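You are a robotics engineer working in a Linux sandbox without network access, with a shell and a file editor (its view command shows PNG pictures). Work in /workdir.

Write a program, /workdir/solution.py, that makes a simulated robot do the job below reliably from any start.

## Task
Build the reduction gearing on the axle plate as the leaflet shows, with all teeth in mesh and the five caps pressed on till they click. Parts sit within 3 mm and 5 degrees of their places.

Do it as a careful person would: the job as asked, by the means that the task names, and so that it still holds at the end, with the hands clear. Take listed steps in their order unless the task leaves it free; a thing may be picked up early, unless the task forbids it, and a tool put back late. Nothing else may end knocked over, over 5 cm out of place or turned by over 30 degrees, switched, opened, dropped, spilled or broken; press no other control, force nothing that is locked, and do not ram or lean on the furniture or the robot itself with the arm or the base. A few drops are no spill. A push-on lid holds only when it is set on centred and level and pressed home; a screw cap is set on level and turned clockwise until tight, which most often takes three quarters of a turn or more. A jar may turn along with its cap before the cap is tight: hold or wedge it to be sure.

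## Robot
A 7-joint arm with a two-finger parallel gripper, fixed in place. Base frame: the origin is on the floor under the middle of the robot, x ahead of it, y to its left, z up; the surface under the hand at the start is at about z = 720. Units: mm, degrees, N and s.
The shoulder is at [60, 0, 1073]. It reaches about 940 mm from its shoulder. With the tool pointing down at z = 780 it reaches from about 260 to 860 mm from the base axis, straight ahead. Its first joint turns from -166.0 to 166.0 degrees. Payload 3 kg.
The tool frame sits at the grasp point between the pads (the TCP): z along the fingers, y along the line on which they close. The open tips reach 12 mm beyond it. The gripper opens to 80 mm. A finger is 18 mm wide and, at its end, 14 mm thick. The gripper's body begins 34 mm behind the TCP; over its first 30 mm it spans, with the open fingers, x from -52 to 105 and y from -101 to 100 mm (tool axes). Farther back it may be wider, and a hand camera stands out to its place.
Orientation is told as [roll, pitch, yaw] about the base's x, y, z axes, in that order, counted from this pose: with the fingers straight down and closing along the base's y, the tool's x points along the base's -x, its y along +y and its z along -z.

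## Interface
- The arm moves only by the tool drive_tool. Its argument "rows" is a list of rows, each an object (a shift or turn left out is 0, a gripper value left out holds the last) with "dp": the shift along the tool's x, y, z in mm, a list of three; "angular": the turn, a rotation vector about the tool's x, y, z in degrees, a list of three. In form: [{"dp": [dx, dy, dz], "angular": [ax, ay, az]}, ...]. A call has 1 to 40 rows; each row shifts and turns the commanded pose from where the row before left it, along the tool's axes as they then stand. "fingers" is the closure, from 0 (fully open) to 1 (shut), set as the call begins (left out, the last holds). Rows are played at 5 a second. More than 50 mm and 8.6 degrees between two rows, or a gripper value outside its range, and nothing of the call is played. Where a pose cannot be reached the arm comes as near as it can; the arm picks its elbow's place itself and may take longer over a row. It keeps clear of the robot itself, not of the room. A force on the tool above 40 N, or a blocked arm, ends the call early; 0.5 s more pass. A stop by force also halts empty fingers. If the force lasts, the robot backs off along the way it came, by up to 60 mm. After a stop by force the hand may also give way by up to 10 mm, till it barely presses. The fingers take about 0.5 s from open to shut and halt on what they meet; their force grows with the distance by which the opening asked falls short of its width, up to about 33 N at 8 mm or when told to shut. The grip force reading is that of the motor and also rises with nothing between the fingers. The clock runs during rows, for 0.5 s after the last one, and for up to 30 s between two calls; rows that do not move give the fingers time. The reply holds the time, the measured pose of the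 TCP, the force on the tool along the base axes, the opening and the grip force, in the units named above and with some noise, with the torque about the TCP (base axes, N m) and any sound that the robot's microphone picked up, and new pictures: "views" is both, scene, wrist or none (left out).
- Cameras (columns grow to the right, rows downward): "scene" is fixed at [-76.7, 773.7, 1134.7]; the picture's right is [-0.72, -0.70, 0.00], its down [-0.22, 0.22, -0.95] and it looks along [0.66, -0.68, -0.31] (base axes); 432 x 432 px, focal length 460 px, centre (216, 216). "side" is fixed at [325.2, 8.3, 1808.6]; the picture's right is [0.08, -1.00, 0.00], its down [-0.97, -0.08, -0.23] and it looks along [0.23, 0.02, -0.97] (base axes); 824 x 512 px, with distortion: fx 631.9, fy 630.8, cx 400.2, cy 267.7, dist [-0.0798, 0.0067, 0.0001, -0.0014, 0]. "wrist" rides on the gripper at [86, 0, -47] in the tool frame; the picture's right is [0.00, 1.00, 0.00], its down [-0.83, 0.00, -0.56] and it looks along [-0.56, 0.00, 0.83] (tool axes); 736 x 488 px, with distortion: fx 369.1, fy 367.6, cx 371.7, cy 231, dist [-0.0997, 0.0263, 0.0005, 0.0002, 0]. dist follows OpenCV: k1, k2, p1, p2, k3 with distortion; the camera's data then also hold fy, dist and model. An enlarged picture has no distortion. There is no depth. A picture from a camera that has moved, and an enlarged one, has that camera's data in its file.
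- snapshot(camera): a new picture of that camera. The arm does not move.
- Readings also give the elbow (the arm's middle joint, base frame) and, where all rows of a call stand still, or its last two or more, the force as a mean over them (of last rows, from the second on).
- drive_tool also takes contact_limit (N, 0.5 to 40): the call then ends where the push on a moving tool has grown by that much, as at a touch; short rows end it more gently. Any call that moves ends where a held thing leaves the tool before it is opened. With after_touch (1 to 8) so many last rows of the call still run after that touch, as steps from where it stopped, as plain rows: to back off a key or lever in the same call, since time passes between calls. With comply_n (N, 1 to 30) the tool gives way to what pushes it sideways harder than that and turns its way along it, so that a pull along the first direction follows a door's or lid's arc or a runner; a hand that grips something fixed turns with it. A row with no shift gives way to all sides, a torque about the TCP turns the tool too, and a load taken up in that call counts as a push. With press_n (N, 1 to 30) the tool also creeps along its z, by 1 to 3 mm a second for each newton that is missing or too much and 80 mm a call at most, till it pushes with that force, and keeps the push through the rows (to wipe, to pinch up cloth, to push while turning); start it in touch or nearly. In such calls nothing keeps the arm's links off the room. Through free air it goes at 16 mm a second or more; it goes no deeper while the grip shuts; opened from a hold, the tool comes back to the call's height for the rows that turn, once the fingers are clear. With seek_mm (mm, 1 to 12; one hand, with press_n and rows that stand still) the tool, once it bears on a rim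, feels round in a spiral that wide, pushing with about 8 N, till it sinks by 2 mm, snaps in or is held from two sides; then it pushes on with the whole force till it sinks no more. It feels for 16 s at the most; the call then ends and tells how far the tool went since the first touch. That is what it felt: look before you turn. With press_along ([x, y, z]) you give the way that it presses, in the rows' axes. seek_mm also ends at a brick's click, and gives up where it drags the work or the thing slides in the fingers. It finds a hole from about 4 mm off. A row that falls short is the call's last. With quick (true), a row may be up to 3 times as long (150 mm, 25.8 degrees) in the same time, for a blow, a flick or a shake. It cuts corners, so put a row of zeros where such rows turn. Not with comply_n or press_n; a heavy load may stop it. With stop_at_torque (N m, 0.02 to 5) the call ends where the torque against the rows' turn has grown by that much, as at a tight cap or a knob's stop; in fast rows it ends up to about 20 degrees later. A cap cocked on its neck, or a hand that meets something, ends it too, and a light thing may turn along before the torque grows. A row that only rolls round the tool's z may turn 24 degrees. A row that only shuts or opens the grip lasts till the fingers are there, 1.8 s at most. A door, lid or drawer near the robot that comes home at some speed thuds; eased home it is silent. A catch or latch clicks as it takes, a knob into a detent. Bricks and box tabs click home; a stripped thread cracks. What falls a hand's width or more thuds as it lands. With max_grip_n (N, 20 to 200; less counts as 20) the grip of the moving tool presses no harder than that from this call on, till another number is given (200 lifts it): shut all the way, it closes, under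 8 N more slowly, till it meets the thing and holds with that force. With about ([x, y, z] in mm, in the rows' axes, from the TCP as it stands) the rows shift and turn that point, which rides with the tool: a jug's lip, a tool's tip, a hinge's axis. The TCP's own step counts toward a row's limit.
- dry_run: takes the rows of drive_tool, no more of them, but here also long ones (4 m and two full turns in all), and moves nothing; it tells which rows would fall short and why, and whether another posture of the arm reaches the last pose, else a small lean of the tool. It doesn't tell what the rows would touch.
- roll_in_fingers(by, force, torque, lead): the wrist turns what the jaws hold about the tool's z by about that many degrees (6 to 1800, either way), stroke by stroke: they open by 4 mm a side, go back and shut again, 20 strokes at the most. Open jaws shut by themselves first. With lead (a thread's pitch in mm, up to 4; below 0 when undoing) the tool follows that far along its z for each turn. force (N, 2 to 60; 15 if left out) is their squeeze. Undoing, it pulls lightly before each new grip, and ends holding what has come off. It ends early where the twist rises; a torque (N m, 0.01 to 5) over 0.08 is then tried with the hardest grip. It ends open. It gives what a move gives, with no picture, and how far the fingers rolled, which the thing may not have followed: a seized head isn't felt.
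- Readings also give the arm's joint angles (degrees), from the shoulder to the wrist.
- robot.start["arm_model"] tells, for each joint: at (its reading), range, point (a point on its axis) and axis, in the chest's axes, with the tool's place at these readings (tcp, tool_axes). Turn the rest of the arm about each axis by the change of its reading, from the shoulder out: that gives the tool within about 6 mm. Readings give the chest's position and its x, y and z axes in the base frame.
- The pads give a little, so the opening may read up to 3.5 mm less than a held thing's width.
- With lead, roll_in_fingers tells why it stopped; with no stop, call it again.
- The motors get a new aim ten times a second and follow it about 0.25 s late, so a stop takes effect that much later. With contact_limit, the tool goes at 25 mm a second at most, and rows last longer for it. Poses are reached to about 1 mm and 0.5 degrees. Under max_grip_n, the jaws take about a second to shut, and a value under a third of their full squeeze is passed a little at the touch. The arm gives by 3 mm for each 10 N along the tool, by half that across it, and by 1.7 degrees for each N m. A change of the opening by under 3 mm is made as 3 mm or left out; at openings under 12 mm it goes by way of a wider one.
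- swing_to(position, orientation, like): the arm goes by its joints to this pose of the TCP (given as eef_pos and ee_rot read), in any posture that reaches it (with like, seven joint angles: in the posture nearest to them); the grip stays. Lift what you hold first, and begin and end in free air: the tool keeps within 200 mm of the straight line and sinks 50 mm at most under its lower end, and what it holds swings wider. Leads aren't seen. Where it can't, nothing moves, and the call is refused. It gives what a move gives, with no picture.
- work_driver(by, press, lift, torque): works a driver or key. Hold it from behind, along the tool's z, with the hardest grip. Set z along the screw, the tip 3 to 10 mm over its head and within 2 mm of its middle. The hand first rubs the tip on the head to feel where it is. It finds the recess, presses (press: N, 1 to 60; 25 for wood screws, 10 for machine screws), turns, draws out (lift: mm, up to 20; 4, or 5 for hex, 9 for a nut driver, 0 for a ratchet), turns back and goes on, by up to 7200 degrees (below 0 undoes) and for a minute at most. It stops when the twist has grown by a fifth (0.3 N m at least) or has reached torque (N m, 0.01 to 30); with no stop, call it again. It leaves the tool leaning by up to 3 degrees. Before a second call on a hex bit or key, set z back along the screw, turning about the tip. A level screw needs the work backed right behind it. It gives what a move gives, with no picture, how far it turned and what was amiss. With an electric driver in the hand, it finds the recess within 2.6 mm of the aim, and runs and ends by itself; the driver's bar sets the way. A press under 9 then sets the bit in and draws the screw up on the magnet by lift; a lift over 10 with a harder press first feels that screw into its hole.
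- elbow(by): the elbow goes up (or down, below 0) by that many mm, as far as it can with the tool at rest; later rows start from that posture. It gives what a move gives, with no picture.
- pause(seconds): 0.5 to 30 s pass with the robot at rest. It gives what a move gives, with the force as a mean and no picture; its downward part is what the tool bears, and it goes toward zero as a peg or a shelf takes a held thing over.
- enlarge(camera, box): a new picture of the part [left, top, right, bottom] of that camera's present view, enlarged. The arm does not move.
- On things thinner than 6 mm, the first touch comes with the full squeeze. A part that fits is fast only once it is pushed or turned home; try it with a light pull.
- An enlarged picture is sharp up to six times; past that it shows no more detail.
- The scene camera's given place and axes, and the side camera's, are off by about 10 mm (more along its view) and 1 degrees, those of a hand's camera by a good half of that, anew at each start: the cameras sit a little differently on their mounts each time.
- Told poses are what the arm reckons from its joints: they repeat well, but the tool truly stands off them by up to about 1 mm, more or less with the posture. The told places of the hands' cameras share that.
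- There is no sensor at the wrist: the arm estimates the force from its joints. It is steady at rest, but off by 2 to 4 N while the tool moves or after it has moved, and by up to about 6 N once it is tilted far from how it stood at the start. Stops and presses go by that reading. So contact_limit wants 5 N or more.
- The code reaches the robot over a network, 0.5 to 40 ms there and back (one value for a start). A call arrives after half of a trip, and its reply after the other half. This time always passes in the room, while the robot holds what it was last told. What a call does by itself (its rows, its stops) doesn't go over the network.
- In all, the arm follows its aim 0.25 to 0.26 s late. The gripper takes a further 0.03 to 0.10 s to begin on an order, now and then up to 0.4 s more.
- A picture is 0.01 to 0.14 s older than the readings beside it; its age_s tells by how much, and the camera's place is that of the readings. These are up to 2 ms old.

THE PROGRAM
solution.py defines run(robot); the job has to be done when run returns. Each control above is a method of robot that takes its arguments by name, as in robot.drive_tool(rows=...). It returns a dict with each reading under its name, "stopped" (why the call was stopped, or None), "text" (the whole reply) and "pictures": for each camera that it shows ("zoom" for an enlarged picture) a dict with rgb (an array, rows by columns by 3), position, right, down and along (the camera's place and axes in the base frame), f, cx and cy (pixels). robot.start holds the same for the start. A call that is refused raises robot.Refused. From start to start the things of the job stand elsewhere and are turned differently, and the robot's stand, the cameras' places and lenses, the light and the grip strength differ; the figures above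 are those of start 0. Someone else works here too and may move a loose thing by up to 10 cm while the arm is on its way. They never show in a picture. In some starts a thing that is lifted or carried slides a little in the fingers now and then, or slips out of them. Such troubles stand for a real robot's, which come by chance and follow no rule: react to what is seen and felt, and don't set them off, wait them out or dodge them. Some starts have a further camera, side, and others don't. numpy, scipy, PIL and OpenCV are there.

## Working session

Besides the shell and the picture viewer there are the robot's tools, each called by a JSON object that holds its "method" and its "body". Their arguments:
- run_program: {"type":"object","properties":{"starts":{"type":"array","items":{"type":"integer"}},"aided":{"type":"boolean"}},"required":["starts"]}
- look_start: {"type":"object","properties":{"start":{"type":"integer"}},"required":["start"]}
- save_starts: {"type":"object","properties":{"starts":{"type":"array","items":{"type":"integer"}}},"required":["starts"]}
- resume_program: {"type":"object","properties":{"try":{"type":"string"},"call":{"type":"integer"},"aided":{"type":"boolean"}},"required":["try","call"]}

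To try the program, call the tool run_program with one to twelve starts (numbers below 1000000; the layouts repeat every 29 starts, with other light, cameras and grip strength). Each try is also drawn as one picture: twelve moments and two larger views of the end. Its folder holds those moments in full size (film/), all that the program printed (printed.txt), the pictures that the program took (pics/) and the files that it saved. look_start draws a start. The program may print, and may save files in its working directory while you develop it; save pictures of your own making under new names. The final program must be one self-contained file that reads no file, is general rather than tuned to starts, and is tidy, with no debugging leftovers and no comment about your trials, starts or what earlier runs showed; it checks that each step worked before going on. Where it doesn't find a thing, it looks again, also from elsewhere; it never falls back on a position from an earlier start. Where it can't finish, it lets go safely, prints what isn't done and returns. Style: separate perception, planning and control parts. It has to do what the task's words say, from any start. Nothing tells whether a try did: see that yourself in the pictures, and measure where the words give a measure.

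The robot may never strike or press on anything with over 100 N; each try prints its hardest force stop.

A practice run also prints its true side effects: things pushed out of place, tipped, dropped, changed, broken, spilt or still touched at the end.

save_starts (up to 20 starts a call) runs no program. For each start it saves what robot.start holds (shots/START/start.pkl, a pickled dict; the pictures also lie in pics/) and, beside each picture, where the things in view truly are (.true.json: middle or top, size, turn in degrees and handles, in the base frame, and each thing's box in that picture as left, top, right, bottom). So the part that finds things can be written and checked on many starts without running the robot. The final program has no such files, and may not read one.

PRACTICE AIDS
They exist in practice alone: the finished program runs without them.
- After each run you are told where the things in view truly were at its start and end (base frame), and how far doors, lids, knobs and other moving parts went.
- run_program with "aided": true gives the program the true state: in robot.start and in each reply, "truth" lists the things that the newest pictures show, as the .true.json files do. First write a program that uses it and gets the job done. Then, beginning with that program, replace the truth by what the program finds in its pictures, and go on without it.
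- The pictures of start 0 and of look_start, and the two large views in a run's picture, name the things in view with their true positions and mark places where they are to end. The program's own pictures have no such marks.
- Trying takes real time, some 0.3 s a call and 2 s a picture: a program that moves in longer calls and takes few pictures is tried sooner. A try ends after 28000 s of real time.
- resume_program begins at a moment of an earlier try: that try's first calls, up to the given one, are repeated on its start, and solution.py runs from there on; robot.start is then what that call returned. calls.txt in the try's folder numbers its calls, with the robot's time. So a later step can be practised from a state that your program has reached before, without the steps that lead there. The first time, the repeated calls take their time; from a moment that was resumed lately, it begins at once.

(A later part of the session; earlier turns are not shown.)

```bash
cd /workdir && wc -l src/*.py && cat src/g_job.py
```

```text
   252 src/a_geometry.py
   214 src/b_models.py
   352 src/c_vision.py
   462 src/d_finding.py
   454 src/e_planning.py
   125 src/f_control.py
   497 src/g_job.py
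  2356 total
from f_control import *  # BUILD


# ======================================================================================
# The job
# ======================================================================================


class Scout:
    """Takes the camera round and keeps the model of the world up to date."""

    def __init__(self, arm, planner, world):
        self.arm, self.planner, self.world = arm, planner, world
        self.surveys, self.stale = 0, True

    def postures(self, goal):
        """The arm's joint angles now and at this pose."""
        angles = self.planner.kinematics.posture(goal)
        if angles is None:
            raise Setback("a pose is out of reach")
        return self.arm.angles, angles

    def travel(self, goal):
        """Takes the hand over everything to a pose at travelling height."""
        arm = self.arm
        arm.move(self.planner.drawn_out(arm.aim, arm.held), step=25 if arm.held is None else 12)
        postures = self.postures(goal)
        arm.move(*self.planner.high_route(arm.aim, goal, postures, arm.held), step=40 if arm.held is None else 12)
        arm.swing(goal, postures[1])

    def carry(self, goal):
        """Takes the held part to over a pose: low and slowly, if the way is known and the hand about upright."""
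        arm = self.arm
        if self.stale or min(tilt_of(arm.aim), tilt_of(goal)) < 143:
            self.travel(self.planner.above(goal, arm.held))
        else:
            arm.move(*self.planner.low_route(arm.aim, goal, self.postures(goal), arm.held), step=14, rest=1)
            arm.realign()

    def clear_view(self):
        self.arm.move(self.planner.drawn_out(self.arm.aim), step=15)
        self.arm.open_to(FULL_OPENING)

    def look_round(self):
        offset = (0, 7, -7)[self.surveys % 3]
        self.surveys += 1
        views = []
        for pose in self.planner.survey_poses(offset):
            self.travel(pose)
            views.append(self.arm.snapshot())
        return views

    def map_table(self, views):
        world = self.world
        leaflet, board = find_leaflet(views), find_board(views)
        if leaflet is not None:
            world.leaflet, world.leaflet_doubt = leaflet, (2, 2) if self.arm.lens.calibrated else (25, 130)
        if board is not None:
            world.board = board
        world.plate = find_plate(views, world)
        if world.plate is None:
            raise Setback("the axle plate isn't seen")
        world.blobs = find_blobs(views, world)

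    def calibrate(self):
        """Learns where the camera truly sits from the first gear that allows it."""
        gears = [blob for blob in self.world.blobs if blob.tint != "black" and len(blob.points) > 150]
        gears.sort(key=lambda blob: abs(np.hypot(*blob.middle[:2]) - 650) + 300 * (blob.tint == "yellow")
                   + 100 * (self.world.floor(blob.middle, 30) - TABLE_Z))
        for blob in gears[:4]:
            views, point = [], np.r_[blob.middle[:2], TABLE_Z + 7]
            for pose in self.planner.calibration_poses(point):
                self.travel(pose)
                views.append(self.arm.zoom(point, 115))
            if calibrate(views, Blob(blob.tint, point[None]), self.world):
                return
        raise Setback("no gear shows well enough to calibrate the camera on")

    def survey(self, wanted):
        """Looks over the whole table, then closely at the plate and at lumps till the wanted kinds are found."""
        arm, world = self.arm, self.world
        self.clear_view()
        views = self.look_round()
        if not arm.lens.calibrated:
            arm.lens.learn_white(views[4:])
            self.map_table(views)
            self.calibrate()
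            world.plate = None
        self.map_table(views)
        close_views = self.inspect_plate()
        world.blobs = find_blobs(views, world)
        world.loose = [part for part in world.loose if borne_out(part, world.blobs)]
        world.blobs = unexplained(world.blobs, world.loose)
        self.inspect_blobs(wanted, 0.8)
        if self.missing(wanted):
            self.search_plate(wanted, close_views)
            world.blobs = find_blobs(views, world, world.loose)
            self.inspect_blobs(wanted, 0.8)
            self.inspect_blobs(wanted, np.inf)
        world.blobs = []
        self.inspect_plate()
        self.stale = False

    def missing(self, wanted):
        return [kind for kind in KINDS if wanted.count(kind) > sum(part.kind is kind for part in self.world.loose)]

    def inspect_blobs(self, wanted, misfit):
        """Inspects the lumps that have the colour and, within the misfit, the size of a missing part."""
        for blob in sorted(self.world.blobs, key=lambda blob: -len(blob.points)):
            size = len(blob.points)
            kinds = [kind for kind in self.missing(wanted) if kind.tint == blob.tint and size > 150 * bool(kind.teeth)]
            if blob in self.world.blobs and any(abs(np.log(size / kind.lump)) < misfit for kind in kinds):
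                self.inspect(blob, kinds)

    def look_at(self, thing, earlier, height):
        pose = self.planner.next_look(thing, earlier)
        if pose is None:
            return []
        self.travel(pose)
        return [self.arm.zoom(thing.middle, height)]

    def inspect(self, blob, kinds):
        """Looks at a lump from several sides, and puts the part that it is into the world."""
        world, views, part, score = self.world, [], None, 0.0
        height = 100 if any(kind.teeth for kind in kinds) else 75
        for enough in (np.inf, 1.35, FAIR_FIT):
            views += self.look_at(blob, views, height)
            if len(views) > 1:
                part, score = identify(views, blob, kinds, world)
            if score > enough:
                break
        print("inspect", blob.tint, len(blob.points), blob.middle.round(), len(views), part and (part.kind.name, part.middle.round(1), round(part.pose[2, 3], 1), round(tilt_of(part.pose))), round(score, 2))  # DEBUG
        known = world.loose + world.mounted()
        if score > FAIR_FIT and all(np.linalg.norm(part.middle - other.middle) > 6 for other in known):
            part.pose = resting(part, world)
            world.loose.append(part)
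            world.blobs = unexplained(world.blobs, [part])
        world.blobs = [other for other in world.blobs if other is not blob]

    def look_at_plate(self, earlier=()):
        views, axles = list(earlier), Blob("steel", apply(self.world.plate, AXLES.surface))
        for _ in range(3):
            views += self.look_at(axles, views, 170)
        return views

    def search_plate(self, wanted, views):
        """Seeks the small parts that are missing on the plate, among what is mounted there."""
        def lost():
            return [kind for kind in self.missing(wanted) if not kind.teeth]

        self.world.blobs = []
        if lost() and self.surveys > 1:
            views = self.look_at_plate(views)
            for tint in sorted({kind.tint for kind in lost()}):
                for spot in spots_on_plate(views, tint, self.world):
                    kinds = [kind for kind in lost() if kind.tint == tint]
                    if kinds:
                        self.inspect(spot, kinds)

    def inspect_plate(self):
        """Measures where the plate is from three sides; gives the views."""
        world, views = self.world, self.look_at_plate()
        pose, support = track_plate(views, world, 2, 8.0)
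        print("plate", pose[:3, 3].round(1), round(yaw_of(pose), 2), round(support, 2))  # DEBUG
        if support < 0.3:
            raise Setback("the axle plate doesn't show clearly")
        world.plate = pose
        return views


class Builder:
    """Does the leaflet's steps one by one, and checks each."""

    ATTEMPTS = 18
    AIM_OFFSETS = np.array([(0, 0), (1.2, 0), (-1.2, 0), (0, 1.2), (0, -1.2), (2.3, 0), (-2.3, 0),
                            *product((1.3, -1.3), repeat=2)])

    def __init__(self, robot):
        self.arm, self.world = Arm(robot), World()
        self.planner = Planner(Kinematics(robot.start), self.world, self.arm.lens)
        self.scout = Scout(self.arm, self.planner, self.world)
        self.steps = list(STEPS)
        self.failures = []

    def build(self):
        while self.steps and self.persist(self.attempt, *self.steps[0]):
            self.steps.pop(0)
        if (CRANK, 0) not in self.steps and not self.persist(self.check_crank, CRANK, 0):
            print("Not done: turning the crank as in the leaflet.")
        self.withdraw()
        for kind, axle in self.steps:
            print(f"Not done: the {kind.name} on axle {axle + 1}.")

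    def persist(self, action, kind, axle):
        """Repeats an action, with a new look after each setback, till it reports success; tells whether it did."""
        self.failures = []
        for _ in range(self.ATTEMPTS):
            print("STEP", kind.name, axle)  # DEBUG
            try:
                if action(kind, axle):
                    return True
            except (Setback, self.arm.robot.Refused, ValueError, cv2.error) as setback:
                isinstance(setback, Setback) or print(traceback.format_exc())  # DEBUG
                print(f"The {kind.name} for axle {axle + 1}: {setback}; looking again.")
                self.scout.stale = True
        return False

    def attempt(self, kind, axle):
        """Mounts a part of this kind, or brings one into a better place; tells whether it is mounted."""
        world = self.world
        if self.arm.held is not None:
            self.set_down()
        if self.scout.stale or not any(part.kind is kind for part in world.loose):
            self.scout.survey([step[0] for step in self.steps])
        seat = world.plate @ world.seat(kind, axle)
        parts = sorted((part for part in world.loose if part.kind is kind),
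                       key=lambda part: np.linalg.norm(place_of(part.pose) - place_of(seat)))
        if not parts:
            raise Setback("none is seen")
        if flat_distance(place_of(parts[0].pose), place_of(seat)) < 2 and abs(parts[0].pose[2, 3] - seat[2, 3]) < 3.5:
            world.loose.remove(parts[0])
            self.complete(kind, axle, inverse(world.plate) @ parts[0].pose)
            return True
        parts = [part for part in parts if world.on_plate(part)] or parts
        return self.fetch(sorted(parts, key=lambda part: np.hypot(*part.middle[:2])), axle)

    def fetch(self, parts, axle):
        """Mounts the first of the parts that allows it, or else makes one easier to get; tells which it did."""
        for part in parts + self.planner.neighbours(parts):
            grasp = self.planner.grasp(part, axle if part in parts else None, self.failed_on(part))
            if grasp is not None:
                self.pick(part, grasp)
                if grasp.direct:
                    self.mount(axle)
                else:
                    self.set_down()
                return grasp.direct
            if self.world.on_plate(part) and self.push(part):
                return False
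        if not any(self.push(part) for part in parts):
            raise Setback("the hand can't get at it")
        return False

    def failed_on(self, part):
        """The poses of the hand that have failed on this part where it lies."""
        return [tool for place, tool in self.failures if np.linalg.norm(place - part.middle) < 4]

    def approach(self, part, pose, opening):
        self.failures.append((part.middle, pose))
        self.scout.travel(self.planner.above(pose))
        self.arm.open_to(opening)
        if not self.arm.feel_towards(pose, step=5):
            raise Setback("something is in the way above it")

    def push(self, part):
        """Pushes the part out of a tight place with one finger; tells whether there was a way to."""
        arm, ends = self.arm, self.planner.push(part, self.failed_on(part))
        if ends is None:
            return False
        start, end = ends
        print("  push", part.middle.round(), (place_of(end) - place_of(start)).round(), round(180 - tilt_of(start)))  # DEBUG
        self.world.loose.remove(part)
        self.scout.stale = True
        self.approach(part, start @ shift(z=-APPROACH), FULL_OPENING)
        if arm.feel_towards(start):
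            arm.feel_towards(end)
            print("   at", (place_of(arm.tool) - place_of(end)).round(1))  # DEBUG
            arm.move(start, step=4)
        arm.move(start @ shift(z=-APPROACH), step=8)
        return True

    def pick(self, part, grasp):
        """Takes hold of the part after a last look at it."""
        arm, world = self.arm, self.world
        tool, found_again = part.pose @ inverse(grasp.grip), bool(self.failed_on(part))
        out = way_out(tool, grasp.slanted) * APPROACH
        world.loose.remove(part)
        self.approach(part, shift(*out) @ tool, grasp.opening)
        seen, score = track_loose(arm.zoom(part.middle, 2 * part.kind.shape.radius + 30), part, world)
        print("  pregrasp", (seen.middle - part.middle).round(2), round(wrap(yaw_of(seen.pose) - yaw_of(part.pose)), 1), round(score, 2))  # DEBUG
        if score > 0.8:
            part = seen
        elif not (found_again or grasp.slanted):
            raise Setback("it doesn't show where it was")
        tool = part.pose @ inverse(grasp.grip)
        arm.move(shift(*out * 0.8) @ tool)
        try:
            self.close_on(part, grasp, tool)
        finally:
            if grasp.slanted:
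                arm.move(shift(*out) @ tool, step=6)
        self.failures.pop()

    def close_on(self, part, grasp, tool):
        arm = self.arm
        arm.feel_towards(tool, step=4 if grasp.direct else 2.5)
        if np.linalg.norm(place_of(arm.tool) - place_of(tool)) > 2.5:
            raise Setback("the fingers don't get round it")
        grip = inverse(arm.tool) @ part.pose
        arm.shut()
        print("  grip", arm.opening, (place_of(grip) - place_of(grasp.grip)).round(2))  # DEBUG
        if not -3.5 < arm.opening - grasp.waist.width < 1.5:
            arm.open_to(grasp.opening)
            raise Setback("the fingers didn't close on it")
        arm.held = replace(grasp, grip=shift(*(place_of(grip) - place_of(grasp.grip)) * (1, 0, 1)) @ grasp.grip)

    def set_down(self):
        """Puts the held part on a free spot of the table and looks how it stands there."""
        arm, grasp = self.arm, self.arm.held
        origin = place_of(arm.tool)
        for _ in range(3):
            tool, planned = self.planner.setting_down(grasp, origin), grasp.points
            if tool is None:
                raise Setback("there is no free spot to set it down")
            print("  set down", place_of(tool).round(), np.round(best_release(grasp), 1), round(tilt_of(tool @ grasp.grip)), (apply(tool, grasp.points)[:, 2].min() - 720).round(1))  # DEBUG
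            self.scout.carry(tool)
            if not self.check_grip() or np.abs(grasp.points - planned).max() < 2.5:
                break
        if arm.feel_towards(raised(tool, 4), step=4):
            arm.feel_towards(tool, step=1)
        print("   at", (place_of(arm.tool) - place_of(tool)).round(1))  # DEBUG
        blob = Blob(grasp.kind.tint, apply(arm.tool, grasp.points))
        arm.open_to(grasp.waist.width + 6)
        arm.open_to(grasp.wide_open)
        arm.move(self.planner.backed_off(arm.aim, grasp), step=8)
        arm.move(self.planner.above(arm.aim), step=15)
        arm.open_to(FULL_OPENING)
        self.scout.inspect(blob, [grasp.kind])

    def check_grip(self):
        """Measures how the held part sits in the fingers now; tells whether that shows clearly."""
        arm, held = self.arm, self.arm.held
        view = arm.zoom(apply(arm.tool @ held.grip, held.kind.shape.middle), 2 * held.kind.shape.radius + 20)
        grip, support = track_held(view, held.kind, held.grip, self.world)
        print("  held", (place_of(grip) - place_of(held.grip)).round(2), Rotation.from_matrix(grip[:3, :3] @ held.grip[:3, :3].T).as_rotvec(degrees=True).round(1), round(support, 2), arm.opening)  # DEBUG
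        if support > 0.5:
            held.grip = grip
        return support > 0.5

    def check_upright_grip(self):
        held = self.arm.held
        if not self.check_grip() or tilt_of(held.grip) < 176 or pad_contact(held.waist, held.grip) < 0.5:
            raise Setback("it has shifted in the fingers")

    def check_plate(self, axle):
        """Measures where the plate is from the hand's present place over this axle; gives the view."""
        arm, world = self.arm, self.world
        view = arm.zoom(apply(world.plate, AXLE_TIPS[axle] - UP * 18), 115)
        screens = [] if arm.held is None else [(arm.held.kind.shape, arm.tool @ arm.held.grip)]
        pose, support = track_plate([view], world, axle, 2.0, screens)
        print("  plate", (apply(pose, AXLE_TIPS[axle]) - apply(world.plate, AXLE_TIPS[axle])).round(2), round(pose[2, 3], 1), round(yaw_of(pose), 2), round(support, 2))  # DEBUG
        if support < 0.3:
            raise Setback("the plate is no longer where it was")
        world.plate = pose
        return view

    def mount(self, axle):
        arm, world, grasp = self.arm, self.world, self.arm.held
        home = self.planner.mounting(grasp, axle)
        if home is None:
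            raise Setback("the hand has no room at the axle")
        self.thread(axle, home)
        if grasp.kind is CRANK:
            self.point_crank(axle)
        released = inverse(world.plate) @ arm.tool @ grasp.grip
        arm.open_to(grasp.waist.width + 9)
        arm.move(raised(arm.aim, world.plate[2, 3] + AXLE_TIPS[axle, 2] + 32 - arm.aim[2, 3]), step=15)
        arm.open_to(50)
        home = world.seat(grasp.kind, axle) @ turn(z=yaw_of(released))
        pose, support = track_seated(self.check_plate(axle), grasp.kind, home, world)
        print("  seated", (place_of(pose) - place_of(home)).round(2), round(wrap(yaw_of(pose) - yaw_of(home)), 1), round(support, 2))  # DEBUG
        if support < 0.3 or abs(pose[2, 3] - home[2, 3]) > 3.5:
            raise Setback("it doesn't show on its seat")
        self.complete(grasp.kind, axle, pose)

    def complete(self, kind, axle, pose):
        """Presses a cap home, and enters the part as mounted."""
        if kind is CAP:
            self.press_cap(axle)
        self.world.stacks[axle].append(Part(kind, self.world.seat(kind, axle) @ turn(z=yaw_of(pose))))

    def thread(self, axle, home):
        """Brings the held part down its axle to its home, aiming anew where it catches on the tip or on teeth."""
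        arm, world, held = self.arm, self.world, self.arm.held
        tip = AXLE_TIPS[axle, 2] - home[2, 3]

        def tool_at(height):
            return world.plate @ shift(*aside, height) @ home @ turn(z=spin) @ inverse(held.grip)

        def height_now():
            return (inverse(world.plate) @ arm.tool @ held.grip)[2, 3] - home[2, 3]

        asides = iter(self.AIM_OFFSETS @ (home @ inverse(held.grip))[:2, :2].T)
        spins = iter(np.array([0, 1, -1, 2, -2, 3, -3, 4, 0]) * 45 / max(held.kind.teeth, 1))
        aside, spin, height = next(asides), next(spins), np.inf
        self.scout.carry(tool_at(tip + 14))
        while aside is not None and spin is not None:
            if height > tip - 3:
                arm.feel_towards(tool_at(tip + 14), step=5)
                self.check_upright_grip()
                self.check_plate(axle)
                arm.move(tool_at(tip + 10), step=10)
                arm.realign()
                arm.move(tool_at(tip + 6))
            else:
                arm.move(raised(arm.aim, 2.0), tool_at(height + 2.0), step=2)
            lowest = self.planner.lowest_on_axle(tool_at(-1.0), held, axle)
            enough = max(4.0, lowest[2, 3] - tool_at(0)[2, 3] + 2.0)
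            arm.feel_towards(lowest, step=2.5)
            print("  down", (place_of(arm.tool) - place_of(lowest)).round(1), round(height_now(), 1), round(enough, 1), arm.force, arm.opening)  # DEBUG
            if height_now() > enough:
                self.check_upright_grip()
            height = height_now()
            if height <= enough:
                return
            if height > tip - 3 or not held.kind.teeth:
                aside, height = next(asides, None), np.inf
            else:
                spin = next(spins, None)
        raise Setback("it doesn't go down its axle")

    def point_crank(self, axle):
        """Turns the crank, and the gears with it, till it points away from them as in the leaflet."""
        arm, world = self.arm, self.world
        hub = apply(world.plate, AXLE_TIPS[axle])
        arm.move(raised(arm.aim, 1.2))
        for _ in range(3):
            self.check_grip()
            angle = wrap(yaw_of(world.plate) - yaw_of(arm.tool @ arm.held.grip))
            print("  crank", round(angle, 1))  # DEBUG
            if abs(angle) < 0.7:
                break
            arm.move(shift(*hub) @ turn(z=angle) @ shift(*-hub) @ arm.aim, step=2)

    def press_cap(self, axle):
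        """Presses on the cap with shut fingers till it clicks."""
        arm, world = self.arm, self.world
        fingertips = Grasp(CAP, Waist(0, 0, 0), shift(z=PAD_TIP + CAP.height) @ TOOL_DOWN, 0)
        tip = apply(world.plate, AXLE_TIPS[axle])
        if flat_distance(place_of(arm.tool), tip) > 5:
            home = self.planner.mounting(fingertips, axle)
            if home is None:
                raise Setback("the hand has no room to press it")
            self.scout.travel(self.planner.above(world.plate @ home @ inverse(fingertips.grip)))
        arm.shut()
        pressed = shift(*tip + UP * (CAP.height - CAP_DEPTH + PAD_TIP)) @ attitude(yaw_of(arm.aim))
        arm.feel_towards(raised(pressed, 6), step=4)
        clicks, idle = self.clicks(), arm.force.copy()
        arm.feel_towards(raised(pressed, -1))
        touch = arm.tool[2, 3]
        while self.clicks() == clicks and arm.force[2] - idle[2] < 32 and touch - arm.aim[2, 3] < 20:
            if not arm.follow([shift(*(arm.force - idle)[:2] * 0.1, -1.2) @ arm.aim], rest=1):
                break
        print("  press", round(touch - pressed[2, 3], 1), round(arm.tool[2, 3] - pressed[2, 3], 1), arm.force, self.clicks() - clicks, self.clicks())  # DEBUG
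        arm.move(raised(pressed, 0), raised(pressed, 15), step=6)
        if self.clicks() <= sum(part.kind is CAP for part in world.mounted()):
            raise Setback("it didn't click")

    def clicks(self):
        return sum("snap" in sound or "click" in sound for sound in self.arm.sounds)

    def check_crank(self, kind, axle):
        """Tells whether the mounted crank still points as in the leaflet, and turns it back if it doesn't."""
        arm, world = self.arm, self.world
        arm.open_to(36)
        self.scout.clear_view()
        crank = next(part for part in world.stacks[axle] if part.kind is kind)
        crank.pose = track_spin(self.scout.inspect_plate(), crank, world)
        angle, home = wrap(yaw_of(crank.pose)), world.plate @ shift(*place_of(crank.pose))
        print("  crank check", round(angle, 1))  # DEBUG
        if abs(angle) < 2:
            return True
        tool = self.planner.crank_hold(world.plate @ crank.pose)
        if tool is None:
            raise Setback("the hand can't get at it")
        self.approach(crank, tool, 36)
        arm.shut()
        arm.move(home @ turn(z=-angle) @ inverse(home) @ tool, step=2)
        arm.open_to(36)
        return False

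    def withdraw(self):
        """Lets go safely and takes the hand clear."""
        arm = self.arm
        if arm.held is not None:
            with suppress(Setback):
                self.set_down()
        if arm.held is not None:
            with suppress(Setback):
                arm.feel_towards(raised(arm.aim, TABLE_Z - arm.aim[2, 3]))
                arm.open_to(arm.held.opening)
        arm.follow([raised(self.planner.above(arm.aim), 60)], step=25)
        arm.open_to(FULL_OPENING)


def run(robot):
    Builder(robot).build()
```

```bash
cd /workdir && cat src/f_control.py
```

```text
from e_planning import *  # BUILD


# ======================================================================================
# Control
# ======================================================================================


class Setback(Exception):
    """A step didn't go as planned; it may be tried again after a new look."""


class Arm:
    """Moves the hand, keeps track of the commanded pose and of what is held, and takes pictures."""

    TOUCH_N, GENTLE_GRIP_N, FULL_GRIP_N = 6.0, 20, 200

    def __init__(self, robot):
        self.robot, self.held, self.sounds = robot, None, []
        self.note(robot.start)
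        self.aim = self.tool.copy()
        self.whole_picture = robot.snapshot(camera="wrist")["pictures"]["wrist"]
        self.lens = Lens(self.whole_picture, self.tool)

    def note(self, reply):
        self.tool = shift(*reply["eef_pos"])
        self.tool[:3, :3] = Rotation.from_euler("xyz", reply["ee_rot"], degrees=True).as_matrix() @ TOOL_DOWN[:3, :3]
        self.force, self.opening = np.array(reply["wrist_force"]), reply["grip_width"]
        self.angles = np.array(reply["joint angles"])
        if "heard" in reply:
            self.sounds.append(str(reply["heard"]))
        if self.held is not None and self.opening < self.held.waist.width - 4.5:
            name, self.held = self.held.kind.name, None
            raise Setback(f"the {name} is no longer between the fingers")

    def follow(self, poses, step=40.0, rest=0, **options):
        """Goes through the poses in straight lines and rests for some rows; tells whether it got there unstopped."""
        path = [self.aim]
        for goal in poses:
            start = path[-1]
            way, twist = place_of(goal) - place_of(start), turn_of(inverse(start) @ goal)
            count = int(np.ceil(max(np.linalg.norm(way) / step, np.linalg.norm(twist) / min(8.0, step)) - 1e-6))
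            path += [shift(*way * k / count) @ start @ turn(*twist * k / count) for k in range(1, count + 1)]
        path += [path[-1]] * max(rest, len(path) == 1)
        for first in range(0, len(path) - 1, 40):
            stretch = path[first:first + 41]
            steps = [inverse(a) @ b for a, b in zip(stretch, stretch[1:])]
            rows = [{"dp": place_of(row).tolist(), "angular": turn_of(row).tolist()} for row in steps]
            reply = self.robot.drive_tool(rows=rows, **options)
            self.aim = self.reached(stretch, np.array(reply["eef_pos"])) if reply["stopped"] else stretch[-1]
            self.note(reply)
            if reply["stopped"]:
                return False
        return True

    @staticmethod
    def reached(path, place):
        """The pose on the path up to which the tool got."""
        fine = np.vstack([np.linspace(a, b, 40) for a, b in zip(path, path[1:])])
        return mean_pose([fine[np.argmin(np.linalg.norm(fine[:, :3, 3] - place, axis=1))]])

    def move(self, *poses, step=40.0, rest=0):
        if not self.follow(poses, step, rest):
            raise Setback("the hand was stopped on its way")

    def feel_towards(self, pose, step=2.0):
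        """Goes slowly towards the pose till something is touched; tells whether it got there."""
        for _ in range(3):
            before = place_of(self.tool)
            if self.follow([pose], step, rest=1, contact_limit=self.TOUCH_N):
                return True
            if np.linalg.norm(place_of(self.tool) - before) < 0.6:
                break
        return False

    def swing(self, pose, angles):
        """Takes this pose in this posture, which also sets the commanded pose anew."""
        orientation = Rotation.from_matrix((pose @ TOOL_DOWN)[:3, :3]).as_euler("xyz", degrees=True)
        try:
            reply = self.robot.swing_to(position=place_of(pose).tolist(), orientation=orientation.tolist(),
                                        like=angles.tolist())
        except self.robot.Refused as refusal:
            self.realign()
            if np.abs(apply(self.tool - pose, box_corners(HAND_BOXES[:1]))).max() < 4:
                return
            raise Setback(f"the arm can't take a pose: {refusal}") from refusal
        self.aim = pose
        self.note(reply)
        if reply["stopped"]:
            self.realign()
            raise Setback("the arm was stopped in a swing")

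    def work_fingers(self, closure, rest, **options):
        """Sets the closure, once more if a stop halts the fingers."""
        for _ in range(3):
            if self.follow([], rest=rest, fingers=float(closure), **options):
                break

    def open_to(self, opening):
        self.held = None
        self.work_fingers(np.clip(1 - opening / FULL_OPENING, 0, 1), 2)

    def shut(self):
        """Closes gently till the pads meet something, and only then squeezes fully."""
        for limit in (self.GENTLE_GRIP_N, self.FULL_GRIP_N):
            self.work_fingers(1, 3, max_grip_n=limit)

    def realign(self):
        """Takes the measured pose as the commanded one, so that the errors of many rows don't add up."""
        print("  realign", (place_of(self.tool) - place_of(self.aim)).round(1), Rotation.from_matrix(self.tool[:3, :3] @ self.aim[:3, :3].T).as_rotvec(degrees=True).round(1))  # DEBUG
        self.aim = self.tool.copy()

    def view_of(self, picture, enlarged):
        return View(picture, self.lens.tool_pose(picture, self.tool), self.opening, self.lens, enlarged)

    def snapshot(self):
        return self.view_of(self.robot.snapshot(camera="wrist")["pictures"]["wrist"], False)

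    def zoom(self, point, height):
        """An enlarged picture that is so many mm high at this point."""
        whole = View(self.whole_picture, self.tool, self.opening, self.lens)
        size = np.minimum(whole.size, whole.size * max(height * whole.scale_at(point) / whole.size[1], 1 / 6))
        corner = (whole.project(point) - size / 2).clip(0, whole.size - size)
        reply = self.robot.enlarge(camera="wrist", box=[int(round(edge)) for edge in (*corner, *corner + size)])
        return self.view_of(reply["pictures"]["zoom"], True)
```

```bash
cd /workdir && grep -h "  press " runs/0{25,28,30}_*/out.txt | awk '{print}' | head -140; echo; sed -n 100,130p runs/030_start149/out.txt
```

```text
  press 1.3 0.2 [-3.6 -1.  12.4] 1 1
  press 1.0 -0.0 [-5.7 -0.9 15.3] 1 2
  press 1.1 -0.1 [-5.6  0.  13. ] 1 3
  press 1.5 0.0 [-4.8  0.  16.9] 1 4
  press 1.7 0.4 [-3.8  1.1 12.8] 1 5
  press 1.0 -0.2 [-3.3 -0.7 20.5] 1 1
  press 1.2 -0.1 [-2.6 -1.4 18.1] 1 2
  press 1.2 0.1 [-3.4 -1.3 23.1] 1 3
  press 1.6 0.1 [-3.6 -0.7 22.9] 1 4
  press 2.0 0.7 [-3.7 -0.6 14.3] 1 5
  press 1.3 0.3 [-2.6  0.2 12.4] 1 1
  press 0.7 -0.4 [-4.5 -1.  20.9] 1 2
  press 1.0 -0.3 [-5.5 -0.4 15.2] 1 3
  press 0.7 -0.5 [-3.1 -0.9 18.1] 1 4
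  press 0.6 -0.4 [-2.4 -0.3 16.8] 1 5
  press 1.3 0.1 [-2.4  0.2 14.8] 1 1
  press 1.7 -0.0 [-4.7 -2.4 18.7] 1 2
  press 1.9 0.7 [-3.1 -1.3 13.4] 1 3
  press 1.7 0.4 [-4.1 -2.8 14.8] 1 4
  press 1.3 0.2 [-4.5  0.7 14.4] 1 5
  press 1.5 0.3 [-3.9  0.4 10.9] 1 1
  press 1.6 0.3 [-2.  -0.3 22.1] 1 2
  press 1.1 0.2 [-1.9  1.5 18.4] 1 3
  press 1.6 0.3 [-3.7  0.5 14.3] 1 4
  press 1.9 0.7 [-2.1  1.1 12.7] 1 5
  press 1.3 0.0 [-3.7 -1.7 15.6] 1 1
  press 1.2 0.2 [-2.5 -1.4 16.9] 1 2
  press 1.7 0.6 [-2.6 -0.2 18.9] 1 3
  press 1.7 0.5 [-1.6 -0.6 17.9] 1 4
  press 1.3 0.0 [-3.5 -2.6 17.5] 1 5
  press 0.8 -0.5 [-2.7  1.8 17.5] 1 1
  press 1.1 -0.3 [-1.5  0.2 14. ] 1 2
  press 0.7 -0.3 [ 0.4 -0.1 12.6] 1 3
  press 1.0 -0.3 [-1.6  2.5 15.4] 1 4
  press 1.2 0.1 [ 0.3 -1.5 21.6] 1 5
  press 2.0 0.8 [-2.5 -0.9 13.3] 1 1
  press 1.0 -0.1 [-6.8  0.1 18.9] 1 2
  press 1.1 -0.0 [-4.6 -1.6  8.9] 1 3
  press 1.1 -0.1 [-4.4  0.8 14.2] 1 4
  press 1.0 -0.2 [-3.1  2.3 14.4] 1 5
  press 1.8 0.6 [-3.8  1.2 12.3] 1 1
  press 1.6 0.2 [-3.7  0.5 11.8] 1 2
  press 1.2 0.0 [-3.1  0.  14.3] 1 3
  press 1.6 0.3 [-3.9  0.4 13.7] 1 4
  press 1.8 0.6 [-4.8  3.6 12.9] 1 5
  press 1.9 0.6 [-3.  -1.2 14.4] 1 1
  press 1.7 0.3 [-3.  -0.1 14.5] 1 2
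  press 1.3 0.1 [-2.8  0.4 13. ] 1 3
  press 1.0 -0.1 [-2.7  0.4 16.4] 1 4
  press 0.7 -0.4 [-1.6  1.1 19.6] 1 5
  press 1.1 0.0 [-2.1 -0.6 14. ] 1 1
  press 0.8 0.0 [-3.7 -1.  19.7] 1 2
  press 1.2 -0.1 [-3.5  0.1 14.6] 1 3
  press 1.1 -0.1 [-3.8 -1.4 17.1] 1 4
  press 1.0 0.0 [-4.1  0.1 15.8] 1 5
  press 1.9 0.4 [-4.  -0.2 20.8] 1 1
  press 1.7 0.8 [-2.8  0.2 18.9] 1 2
  press 1.7 0.3 [-4.2 -1.5 21.7] 1 3
  press 1.5 0.2 [-5.4  0.2 17.2] 1 4
  press 1.2 0.2 [-3.3 -0.9 17.1] 1 5
  press 1.4 0.1 [-4.2 -2.1 24.9] 1 1
  press 1.4 0.7 [-3.8 -0.6 12.6] 1 2
  press 1.5 0.0 [-2.   0.  17.4] 1 3
  press 2.0 0.3 [-3.8 -1.5 17.2] 1 4
  press 1.8 0.6 [-4.7 -0.5 15.5] 1 5
  press 1.6 0.5 [-3.5 -1.  12.9] 1 1
  press 1.2 0.1 [-5.4 -1.4 21.6] 1 2
  press 1.1 0.1 [-4.1 -0.8 13. ] 1 3
  press 1.4 0.0 [-4.2 -2.9 26.4] 1 4
  press 1.0 0.1 [-3.5 -1.6 22.4] 1 5
  press 0.6 -0.7 [-4.5  0.1 19. ] 1 1
  press 0.6 -0.4 [-2.8  1.  16.2] 1 2
  press 0.8 -0.5 [-3.3  2.9 14.1] 1 3
  press 0.8 -0.6 [-3.5  2.6 12. ] 1 4
  press 0.6 -0.5 [-4.8  0.5 19. ] 1 5
  press 1.2 -0.2 [-3.2 -3.1 15.1] 1 1
  press 1.2 0.3 [-2.6 -1.  12.3] 1 2
  press 1.7 0.4 [-4.2 -0.6 20.4] 1 3
  press 1.8 0.4 [-2.4 -0.3 12.9] 1 4
  press 1.7 0.5 [-6.9 -2.9 23.5] 1 5
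  press 1.5 -0.1 [-4.7 -2.8 22.6] 1 1
  press 0.9 -0.1 [-4.8 -1.2 17.3] 1 2
  press 0.9 -0.3 [-3.3 -0.8 12.1] 1 3
  press 1.5 0.2 [-2.9 -2.2 18.1] 1 4
  press 1.7 0.4 [-2.9 -2.2 18.7] 1 5
  press 1.4 0.3 [-2.6  0.3 14.6] 1 1
  press 1.4 0.1 [-3.2  1.1 20.1] 1 2
  press 1.2 0.0 [-4.   2.9 20.2] 1 3
  press 1.5 -0.1 [-4.3  2.6 16.9] 1 4
  press 1.4 1.4 [ 0.   0.4 -0.9] 1 5
  press 1.2 -0.2 [-4.  -0.8 18.3] 1 1
  press 1.3 0.0 [-4.9 -2.6 15.5] 1 2
  press 1.9 0.3 [-4.2 -1.3 24.4] 1 3
  press 1.7 0.2 [-3.2 -2.7 22.1] 1 4
  press 1.5 0.5 [-1.9 -2.  16. ] 1 5
  press 1.8 0.6 [-4.1 -1.2 17.1] 1 1
  press 1.6 0.2 [-5.  -1.1 14.7] 1 2
  press 1.3 0.4 [-4.1 -1.9 18.5] 1 3
  press 2.0 0.3 [-3.3 -1.8 17.5] 1 4
  press 1.1 -0.1 [-3.5 -0.4 12.7] 1 5
  press 1.1 0.0 [-2.7  0.1 15.3] 1 1
  press 0.9 -0.4 [-4.9 -0.6 13.8] 1 2
  press 0.7 -0.6 [-4.6 -1.9 18.5] 1 3
  press 1.1 -0.3 [-3.1 -2.6 23.8] 1 4
  press 0.6 -0.7 [-2.4  0.1 14.1] 1 5
  press 1.6 0.3 [-2.6 -1.8 13.6] 1 1
  press 1.3 0.3 [-3.6 -1.2 17.5] 1 2
  press 1.3 0.0 [-3.2 -0.8 17.6] 1 3
  press 1.3 0.1 [-4.1 -0.4 13.9] 1 4
  press 1.5 0.2 [-2.4 -1.8 14.1] 1 5
  press 1.0 -0.3 [-1.1 -1.3 14.7] 1 1
  press 0.7 -0.5 [-1.4 -2.  19.4] 1 2
  press 0.5 -0.6 [-1.9 -1.4 16.6] 1 3
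  press 0.7 -0.5 [-2.9 -0.6 22.3] 1 4
  press 0.7 -0.5 [-4.4 -0.2 20.6] 1 5
  press 1.2 0.1 [-3.6 -1.6 16.5] 1 1
  press 1.5 0.2 [-3.2 -0.3 22.1] 1 2
  press 1.3 -0.0 [-3.8 -0.3 18.8] 1 3
  press 1.2 -0.2 [-2.5 -0.3 18.3] 1 4
  press 1.2 -0.0 [-1.2 -2.2 14.1] 1 5
  press 1.4 -0.2 [-2.4  0.  16.8] 1 1
  press 1.5 0.0 [-3.5  0.6 21. ] 1 2
  press 1.5 -0.1 [-3.7  0.9 19.5] 1 3
  press 1.7 0.0 [-4.6 -0.8 17. ] 1 4
  press 1.2 -0.1 [-4.3  2.5 14.6] 1 5
  press 1.2 -0.1 [-1.3 -0.7 15.9] 1 1
  press 1.3 0.3 [-3.4 -1.5 19.9] 1 2
  press 1.7 0.5 [-1.2 -1.1 11.5] 1 3
  press 1.8 0.5 [-2.2 -1.1 19.7] 1 4
  press 2.1 0.8 [-0.5 -0.7 20.3] 1 5

#96   pregrasp [-0.3  -0.19 -0.  ] 0.1 1.76
  grip 26.1 [-0.49  0.19 -0.3 ]
  realign [ 0.8  0.6 -0.1] [ 0. -0.  0.]
#97   held [ 0.06 -0.55 -0.03] [-0. -0.  0.] 0.9 26.1
#98   plate [-0.   -0.37  0.15] 720.4 -90.05 0.66
  realign [-0.4 -1.  -0.3] [0.  0.  0.1]
  down [-0.2  0.1  0.6] -0.4 4.0 [0.8 0.8 0.9] 26.1
#99   plate [-0.35 -0.03  0.03] 720.4 -89.73 0.56
  seated [0.03 0.11 0.15] -0.3 0.82
STEP green gear 3
  grasp True False 6.8 45.3 [ 0.   0.  19.6] 0 5.9
#100   pregrasp [ 0.16 -0.4  -0.  ] 0.1 1.74
  grip 26.1 [-0.43  0.17 -0.7 ]
  realign [-0.4 -1.1 -1.3] [-0.  -0.3 -0.3]
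#101   held [-0.11 -0.61  5.12] [ 0.1 -0.1 -0. ] 0.87 25.7
#102   plate [ 0.1   0.39 -0.19] 720.2 -89.58 0.64
  realign [ 0.3 -0.2 -0.5] [0.1 0.3 0. ]
  STOP stopped in row 13: the held thing left the tool; the commanded pose is now the measured one [662.0, 162.9, 786.6] [-0.4, -1.0, -0.7]
The green gear for axle 4: the green gear is no longer between the fingers; looking again.
STEP green gear 3
  find plate 0.23 0.54 [655. 187. 720.]
#115 #116 #117 plate [654.3 186.3 720.1] -88.66 0.46
#118 #119 inspect green 2015 [662. 142. 766.] 2 ('green gear', array([662.6, 144. , 766.6]), 759.1, 0) 1.58
#120 #121 #122 plate [654.2 186.2 720.1] -88.58 0.44
STEP blue gear 4
  grasp True False 6.8 45.3 [ 0.   0.  19.6] 0 5.9
#123   pregrasp [ 0.22 -0.21 -0.  ] 0.1 1.81
  grip 26.1 [-0.07  0.42 -0.1 ]
  realign [ 0.4 -0.1 -0.3] [ 0.  -0.2 -0.3]
#124   held [-0.2  -0.57 -0.03] [-0.1  0.  -0.2] 0.86 26.1
#125   plate [ 0.05  0.38 -0.17] 720.0 -88.93 0.43
```

```bash
cd /workdir && tail -30 runs/030_start174/out.txt; grep -n -i "snap\|click" runs/030_start174/calls.txt | grep -v snapshot | head -20; tail -40 runs/030_start174/calls.txt | cut -c1-220
```

```text
STEP axle cap 3
  grasp True False 4.6 33 [ 0.   0.  13.8] 0 8.7
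#160   pregrasp [ 0.23 -0.04 -0.  ] 0.0 1.9
  grip 14.1 [-0.09  0.14 -1.  ]
  realign [ 0.1  0.8 -0.1] [-0.2  0.   0.1]
#161   held [0.02 0.05 0.01] [-0.  -0.1  0. ] 0.88 14.1
#162   plate [-0.32  0.    0.03] 720.4 -191.7 0.87
  realign [-0.2 -0.6  0.2] [ 0.3  0.  -0.4]
  down [ 0.9 -0.1  1.7] 0.9 4.0 [ 0.1  1.9 -0.3] 14.1
#163   plate [-0.01  0.14 -0.01] 720.4 -191.72 0.73
  seated [-0.02  0.12  1.11] 0.0 0.87
  HEARD snap [475.2, 15.3, 801.3] 1516.9
  press 1.5 -0.1 [-4.3  2.6 16.9] 1 4
STEP axle cap 4
  grasp True False 4.6 33 [ 0.   0.  13.8] 0 8.7
#164   pregrasp [0.61 0.04 0.  ] -0.0 1.94
  grip 13.7 [-0.09  0.42 -0.2 ]
  realign [0.2 0.3 0.2] [-0.1  0.2  0. ]
#165   held [ 0.09  0.01 -0.48] [-0. -0. -0.] 0.92 13.7
#166   plate [-0.01 -0.09 -0.09] 720.3 -191.67 0.74
  realign [0.1 0.5 0.3] [-0.   0.2 -0. ]
  down [ 0.5 -0.3  2.9] 1.9 4.0 [ 0.3  2.  -1.3] 13.7
#167   plate [ 0.2  -0.09 -0.03] 720.3 -191.71 0.66
  seated [-0.01  0.13  1.69] 0.0 0.71
  HEARD snap [443.3, 37.8, 810.8] 1568.6
  press 1.4 1.4 [ 0.   0.4 -0.9] 1 5
STEP hand crank 0
#168 #169 #170 plate [517.1  14.1 720. ] -191.81 0.57
  crank check -0.1
END left 0 views 171 real 1594 cpu 123 MB 372
835 1529.8 s drive_tool
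836 1531.5 s drive_tool
837 1532.6 s drive_tool
838 1541.2 s drive_tool
839 1549.7 s drive_tool
840 1553.0 s drive_tool
841 1553.9 s drive_tool
842 1553.9 s enlarge
843 1554.0 s enlarge
844 1555.1 s drive_tool
845 1555.8 s drive_tool
846 1557.9 s drive_tool
847 1559.0 s drive_tool
848 1560.1 s drive_tool
849 1561.0 s drive_tool
850 1562.1 s drive_tool
851 1562.1 s enlarge
852 1564.9 s drive_tool
853 1566.0 s drive_tool
854 1567.3 s drive_tool
855 1568.6 s drive_tool
856 1569.6 s drive_tool
857 1570.9 s drive_tool
858 1572.0 s drive_tool
859 1572.7 s drive_tool
860 1574.0 s drive_tool
861 1574.7 s drive_tool
862 1575.8 s drive_tool
863 1576.8 s swing_to
864 1576.8 s enlarge
865 1577.6 s drive_tool
866 1581.5 s drive_tool
867 1582.5 s swing_to
868 1582.5 s enlarge
869 1583.2 s drive_tool
870 1590.6 s drive_tool
871 1591.9 s swing_to
872 1591.9 s enlarge
873 1594.6 s drive_tool
874 1595.5 s drive_tool
```

```bash
cd /workdir && cat dev/lg.py | head -60; cat build.py; ls runs/030_start174 | head; 
```

```text
import sys,pickle,time,os,glob; sys.path.insert(0,'/workdir/src')
from g_job import *
np.set_printoptions(suppress=True, linewidth=200, legacy='1.25')
KN={k.name:k for k in KINDS}
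class Log:
    def __init__(s,run):
        s.dir=glob.glob('/workdir/runs/*%s'%run)[0]; d=pickle.load(open(s.dir+'/log.pkl','rb')); s.E=d['views']; s.start=d['start']
    def view(s,i):
        e=s.E[i]; pic=dict(e['pic']); pic['rgb']=cv2.imread(s.dir+'/v/'+pic['rgb']) if isinstance(pic['rgb'],str) else cv2.imdecode(pic['rgb'],1)
        lens=Lens(pic,e['tool']); lens.mount=e['mount']; lens.white=e['white']; lens.calibrated=not np.allclose(e['mount'],s.E[0]['mount']); lens.doubt=2.0 if lens.calibrated else 12.
        v=View(pic,e['tool'],e['w'],lens,e['enlarged']); v.e=e; return v
    def views(s,idx):
        V=[s.view(i) for i in idx]
        for v in V: v.lens=V[-1].lens
        return V
    def world(s,i):
        e=s.E[i]
        return World(e['plate'],e['board'],e['leaflet'],(2,2),[Part(KN[n],p) for n,p in e['loose']],[Blob(*b) for b in e['blobs']],[[Part(KN[n],p) for n,p in st] for st in e['stacks']])
def draw(v,items,gain=1.0):
    im=(255*(v.rgb/255.)**(1/gain)).astype(np.uint8).copy()
    for (shape,pose),c in zip(items,[(0,255,0),(255,0,255),(0,255,255),(255,255,0)]*9):
        seen=inverse(v.camera)@pose; ed=visible_edges(v,shape,seen)
        for p in v.pixels(apply(seen,ed[:,:3])): cv2.circle(im,(int(p[0]*16),int(p[1]*16)),18,c,-1,cv2.LINE_AA,4)
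    return im
def sheet(ims,cols=3,w=480,name='a'):
    ims=[cv2.resize(i,(w,w*2//3),interpolation=cv2.INTER_AREA) for i in ims]
    while len(ims)%cols: ims.append(ims[0]*0)
    cv2.imwrite('/workdir/pics/%s.png'%name,np.vstack([np.hstack(ims[i:i+cols]) for i in range(0,len(ims),cols)])[...,::-1])
import sys,glob
final='final' in sys.argv
out=''
for f in sorted(glob.glob('/workdir/src/?_*.py')):
    for l in open(f):
        if l.rstrip().endswith('# BUILD') or (final and l.rstrip().endswith('# DEBUG')): continue
        out+=l
if not final:
    out+=open('/workdir/dev/debug.py').read()
    for extra in sys.argv[1:]: out+=open(extra).read()
open('/workdir/solution.py','w').write(out); compile(out,'solution.py','exec'); print(len(out.split('\n')),'lines')
calls.txt
film
film.png
log.pkl
out.txt
pics
printed.txt
solution.py
v
```

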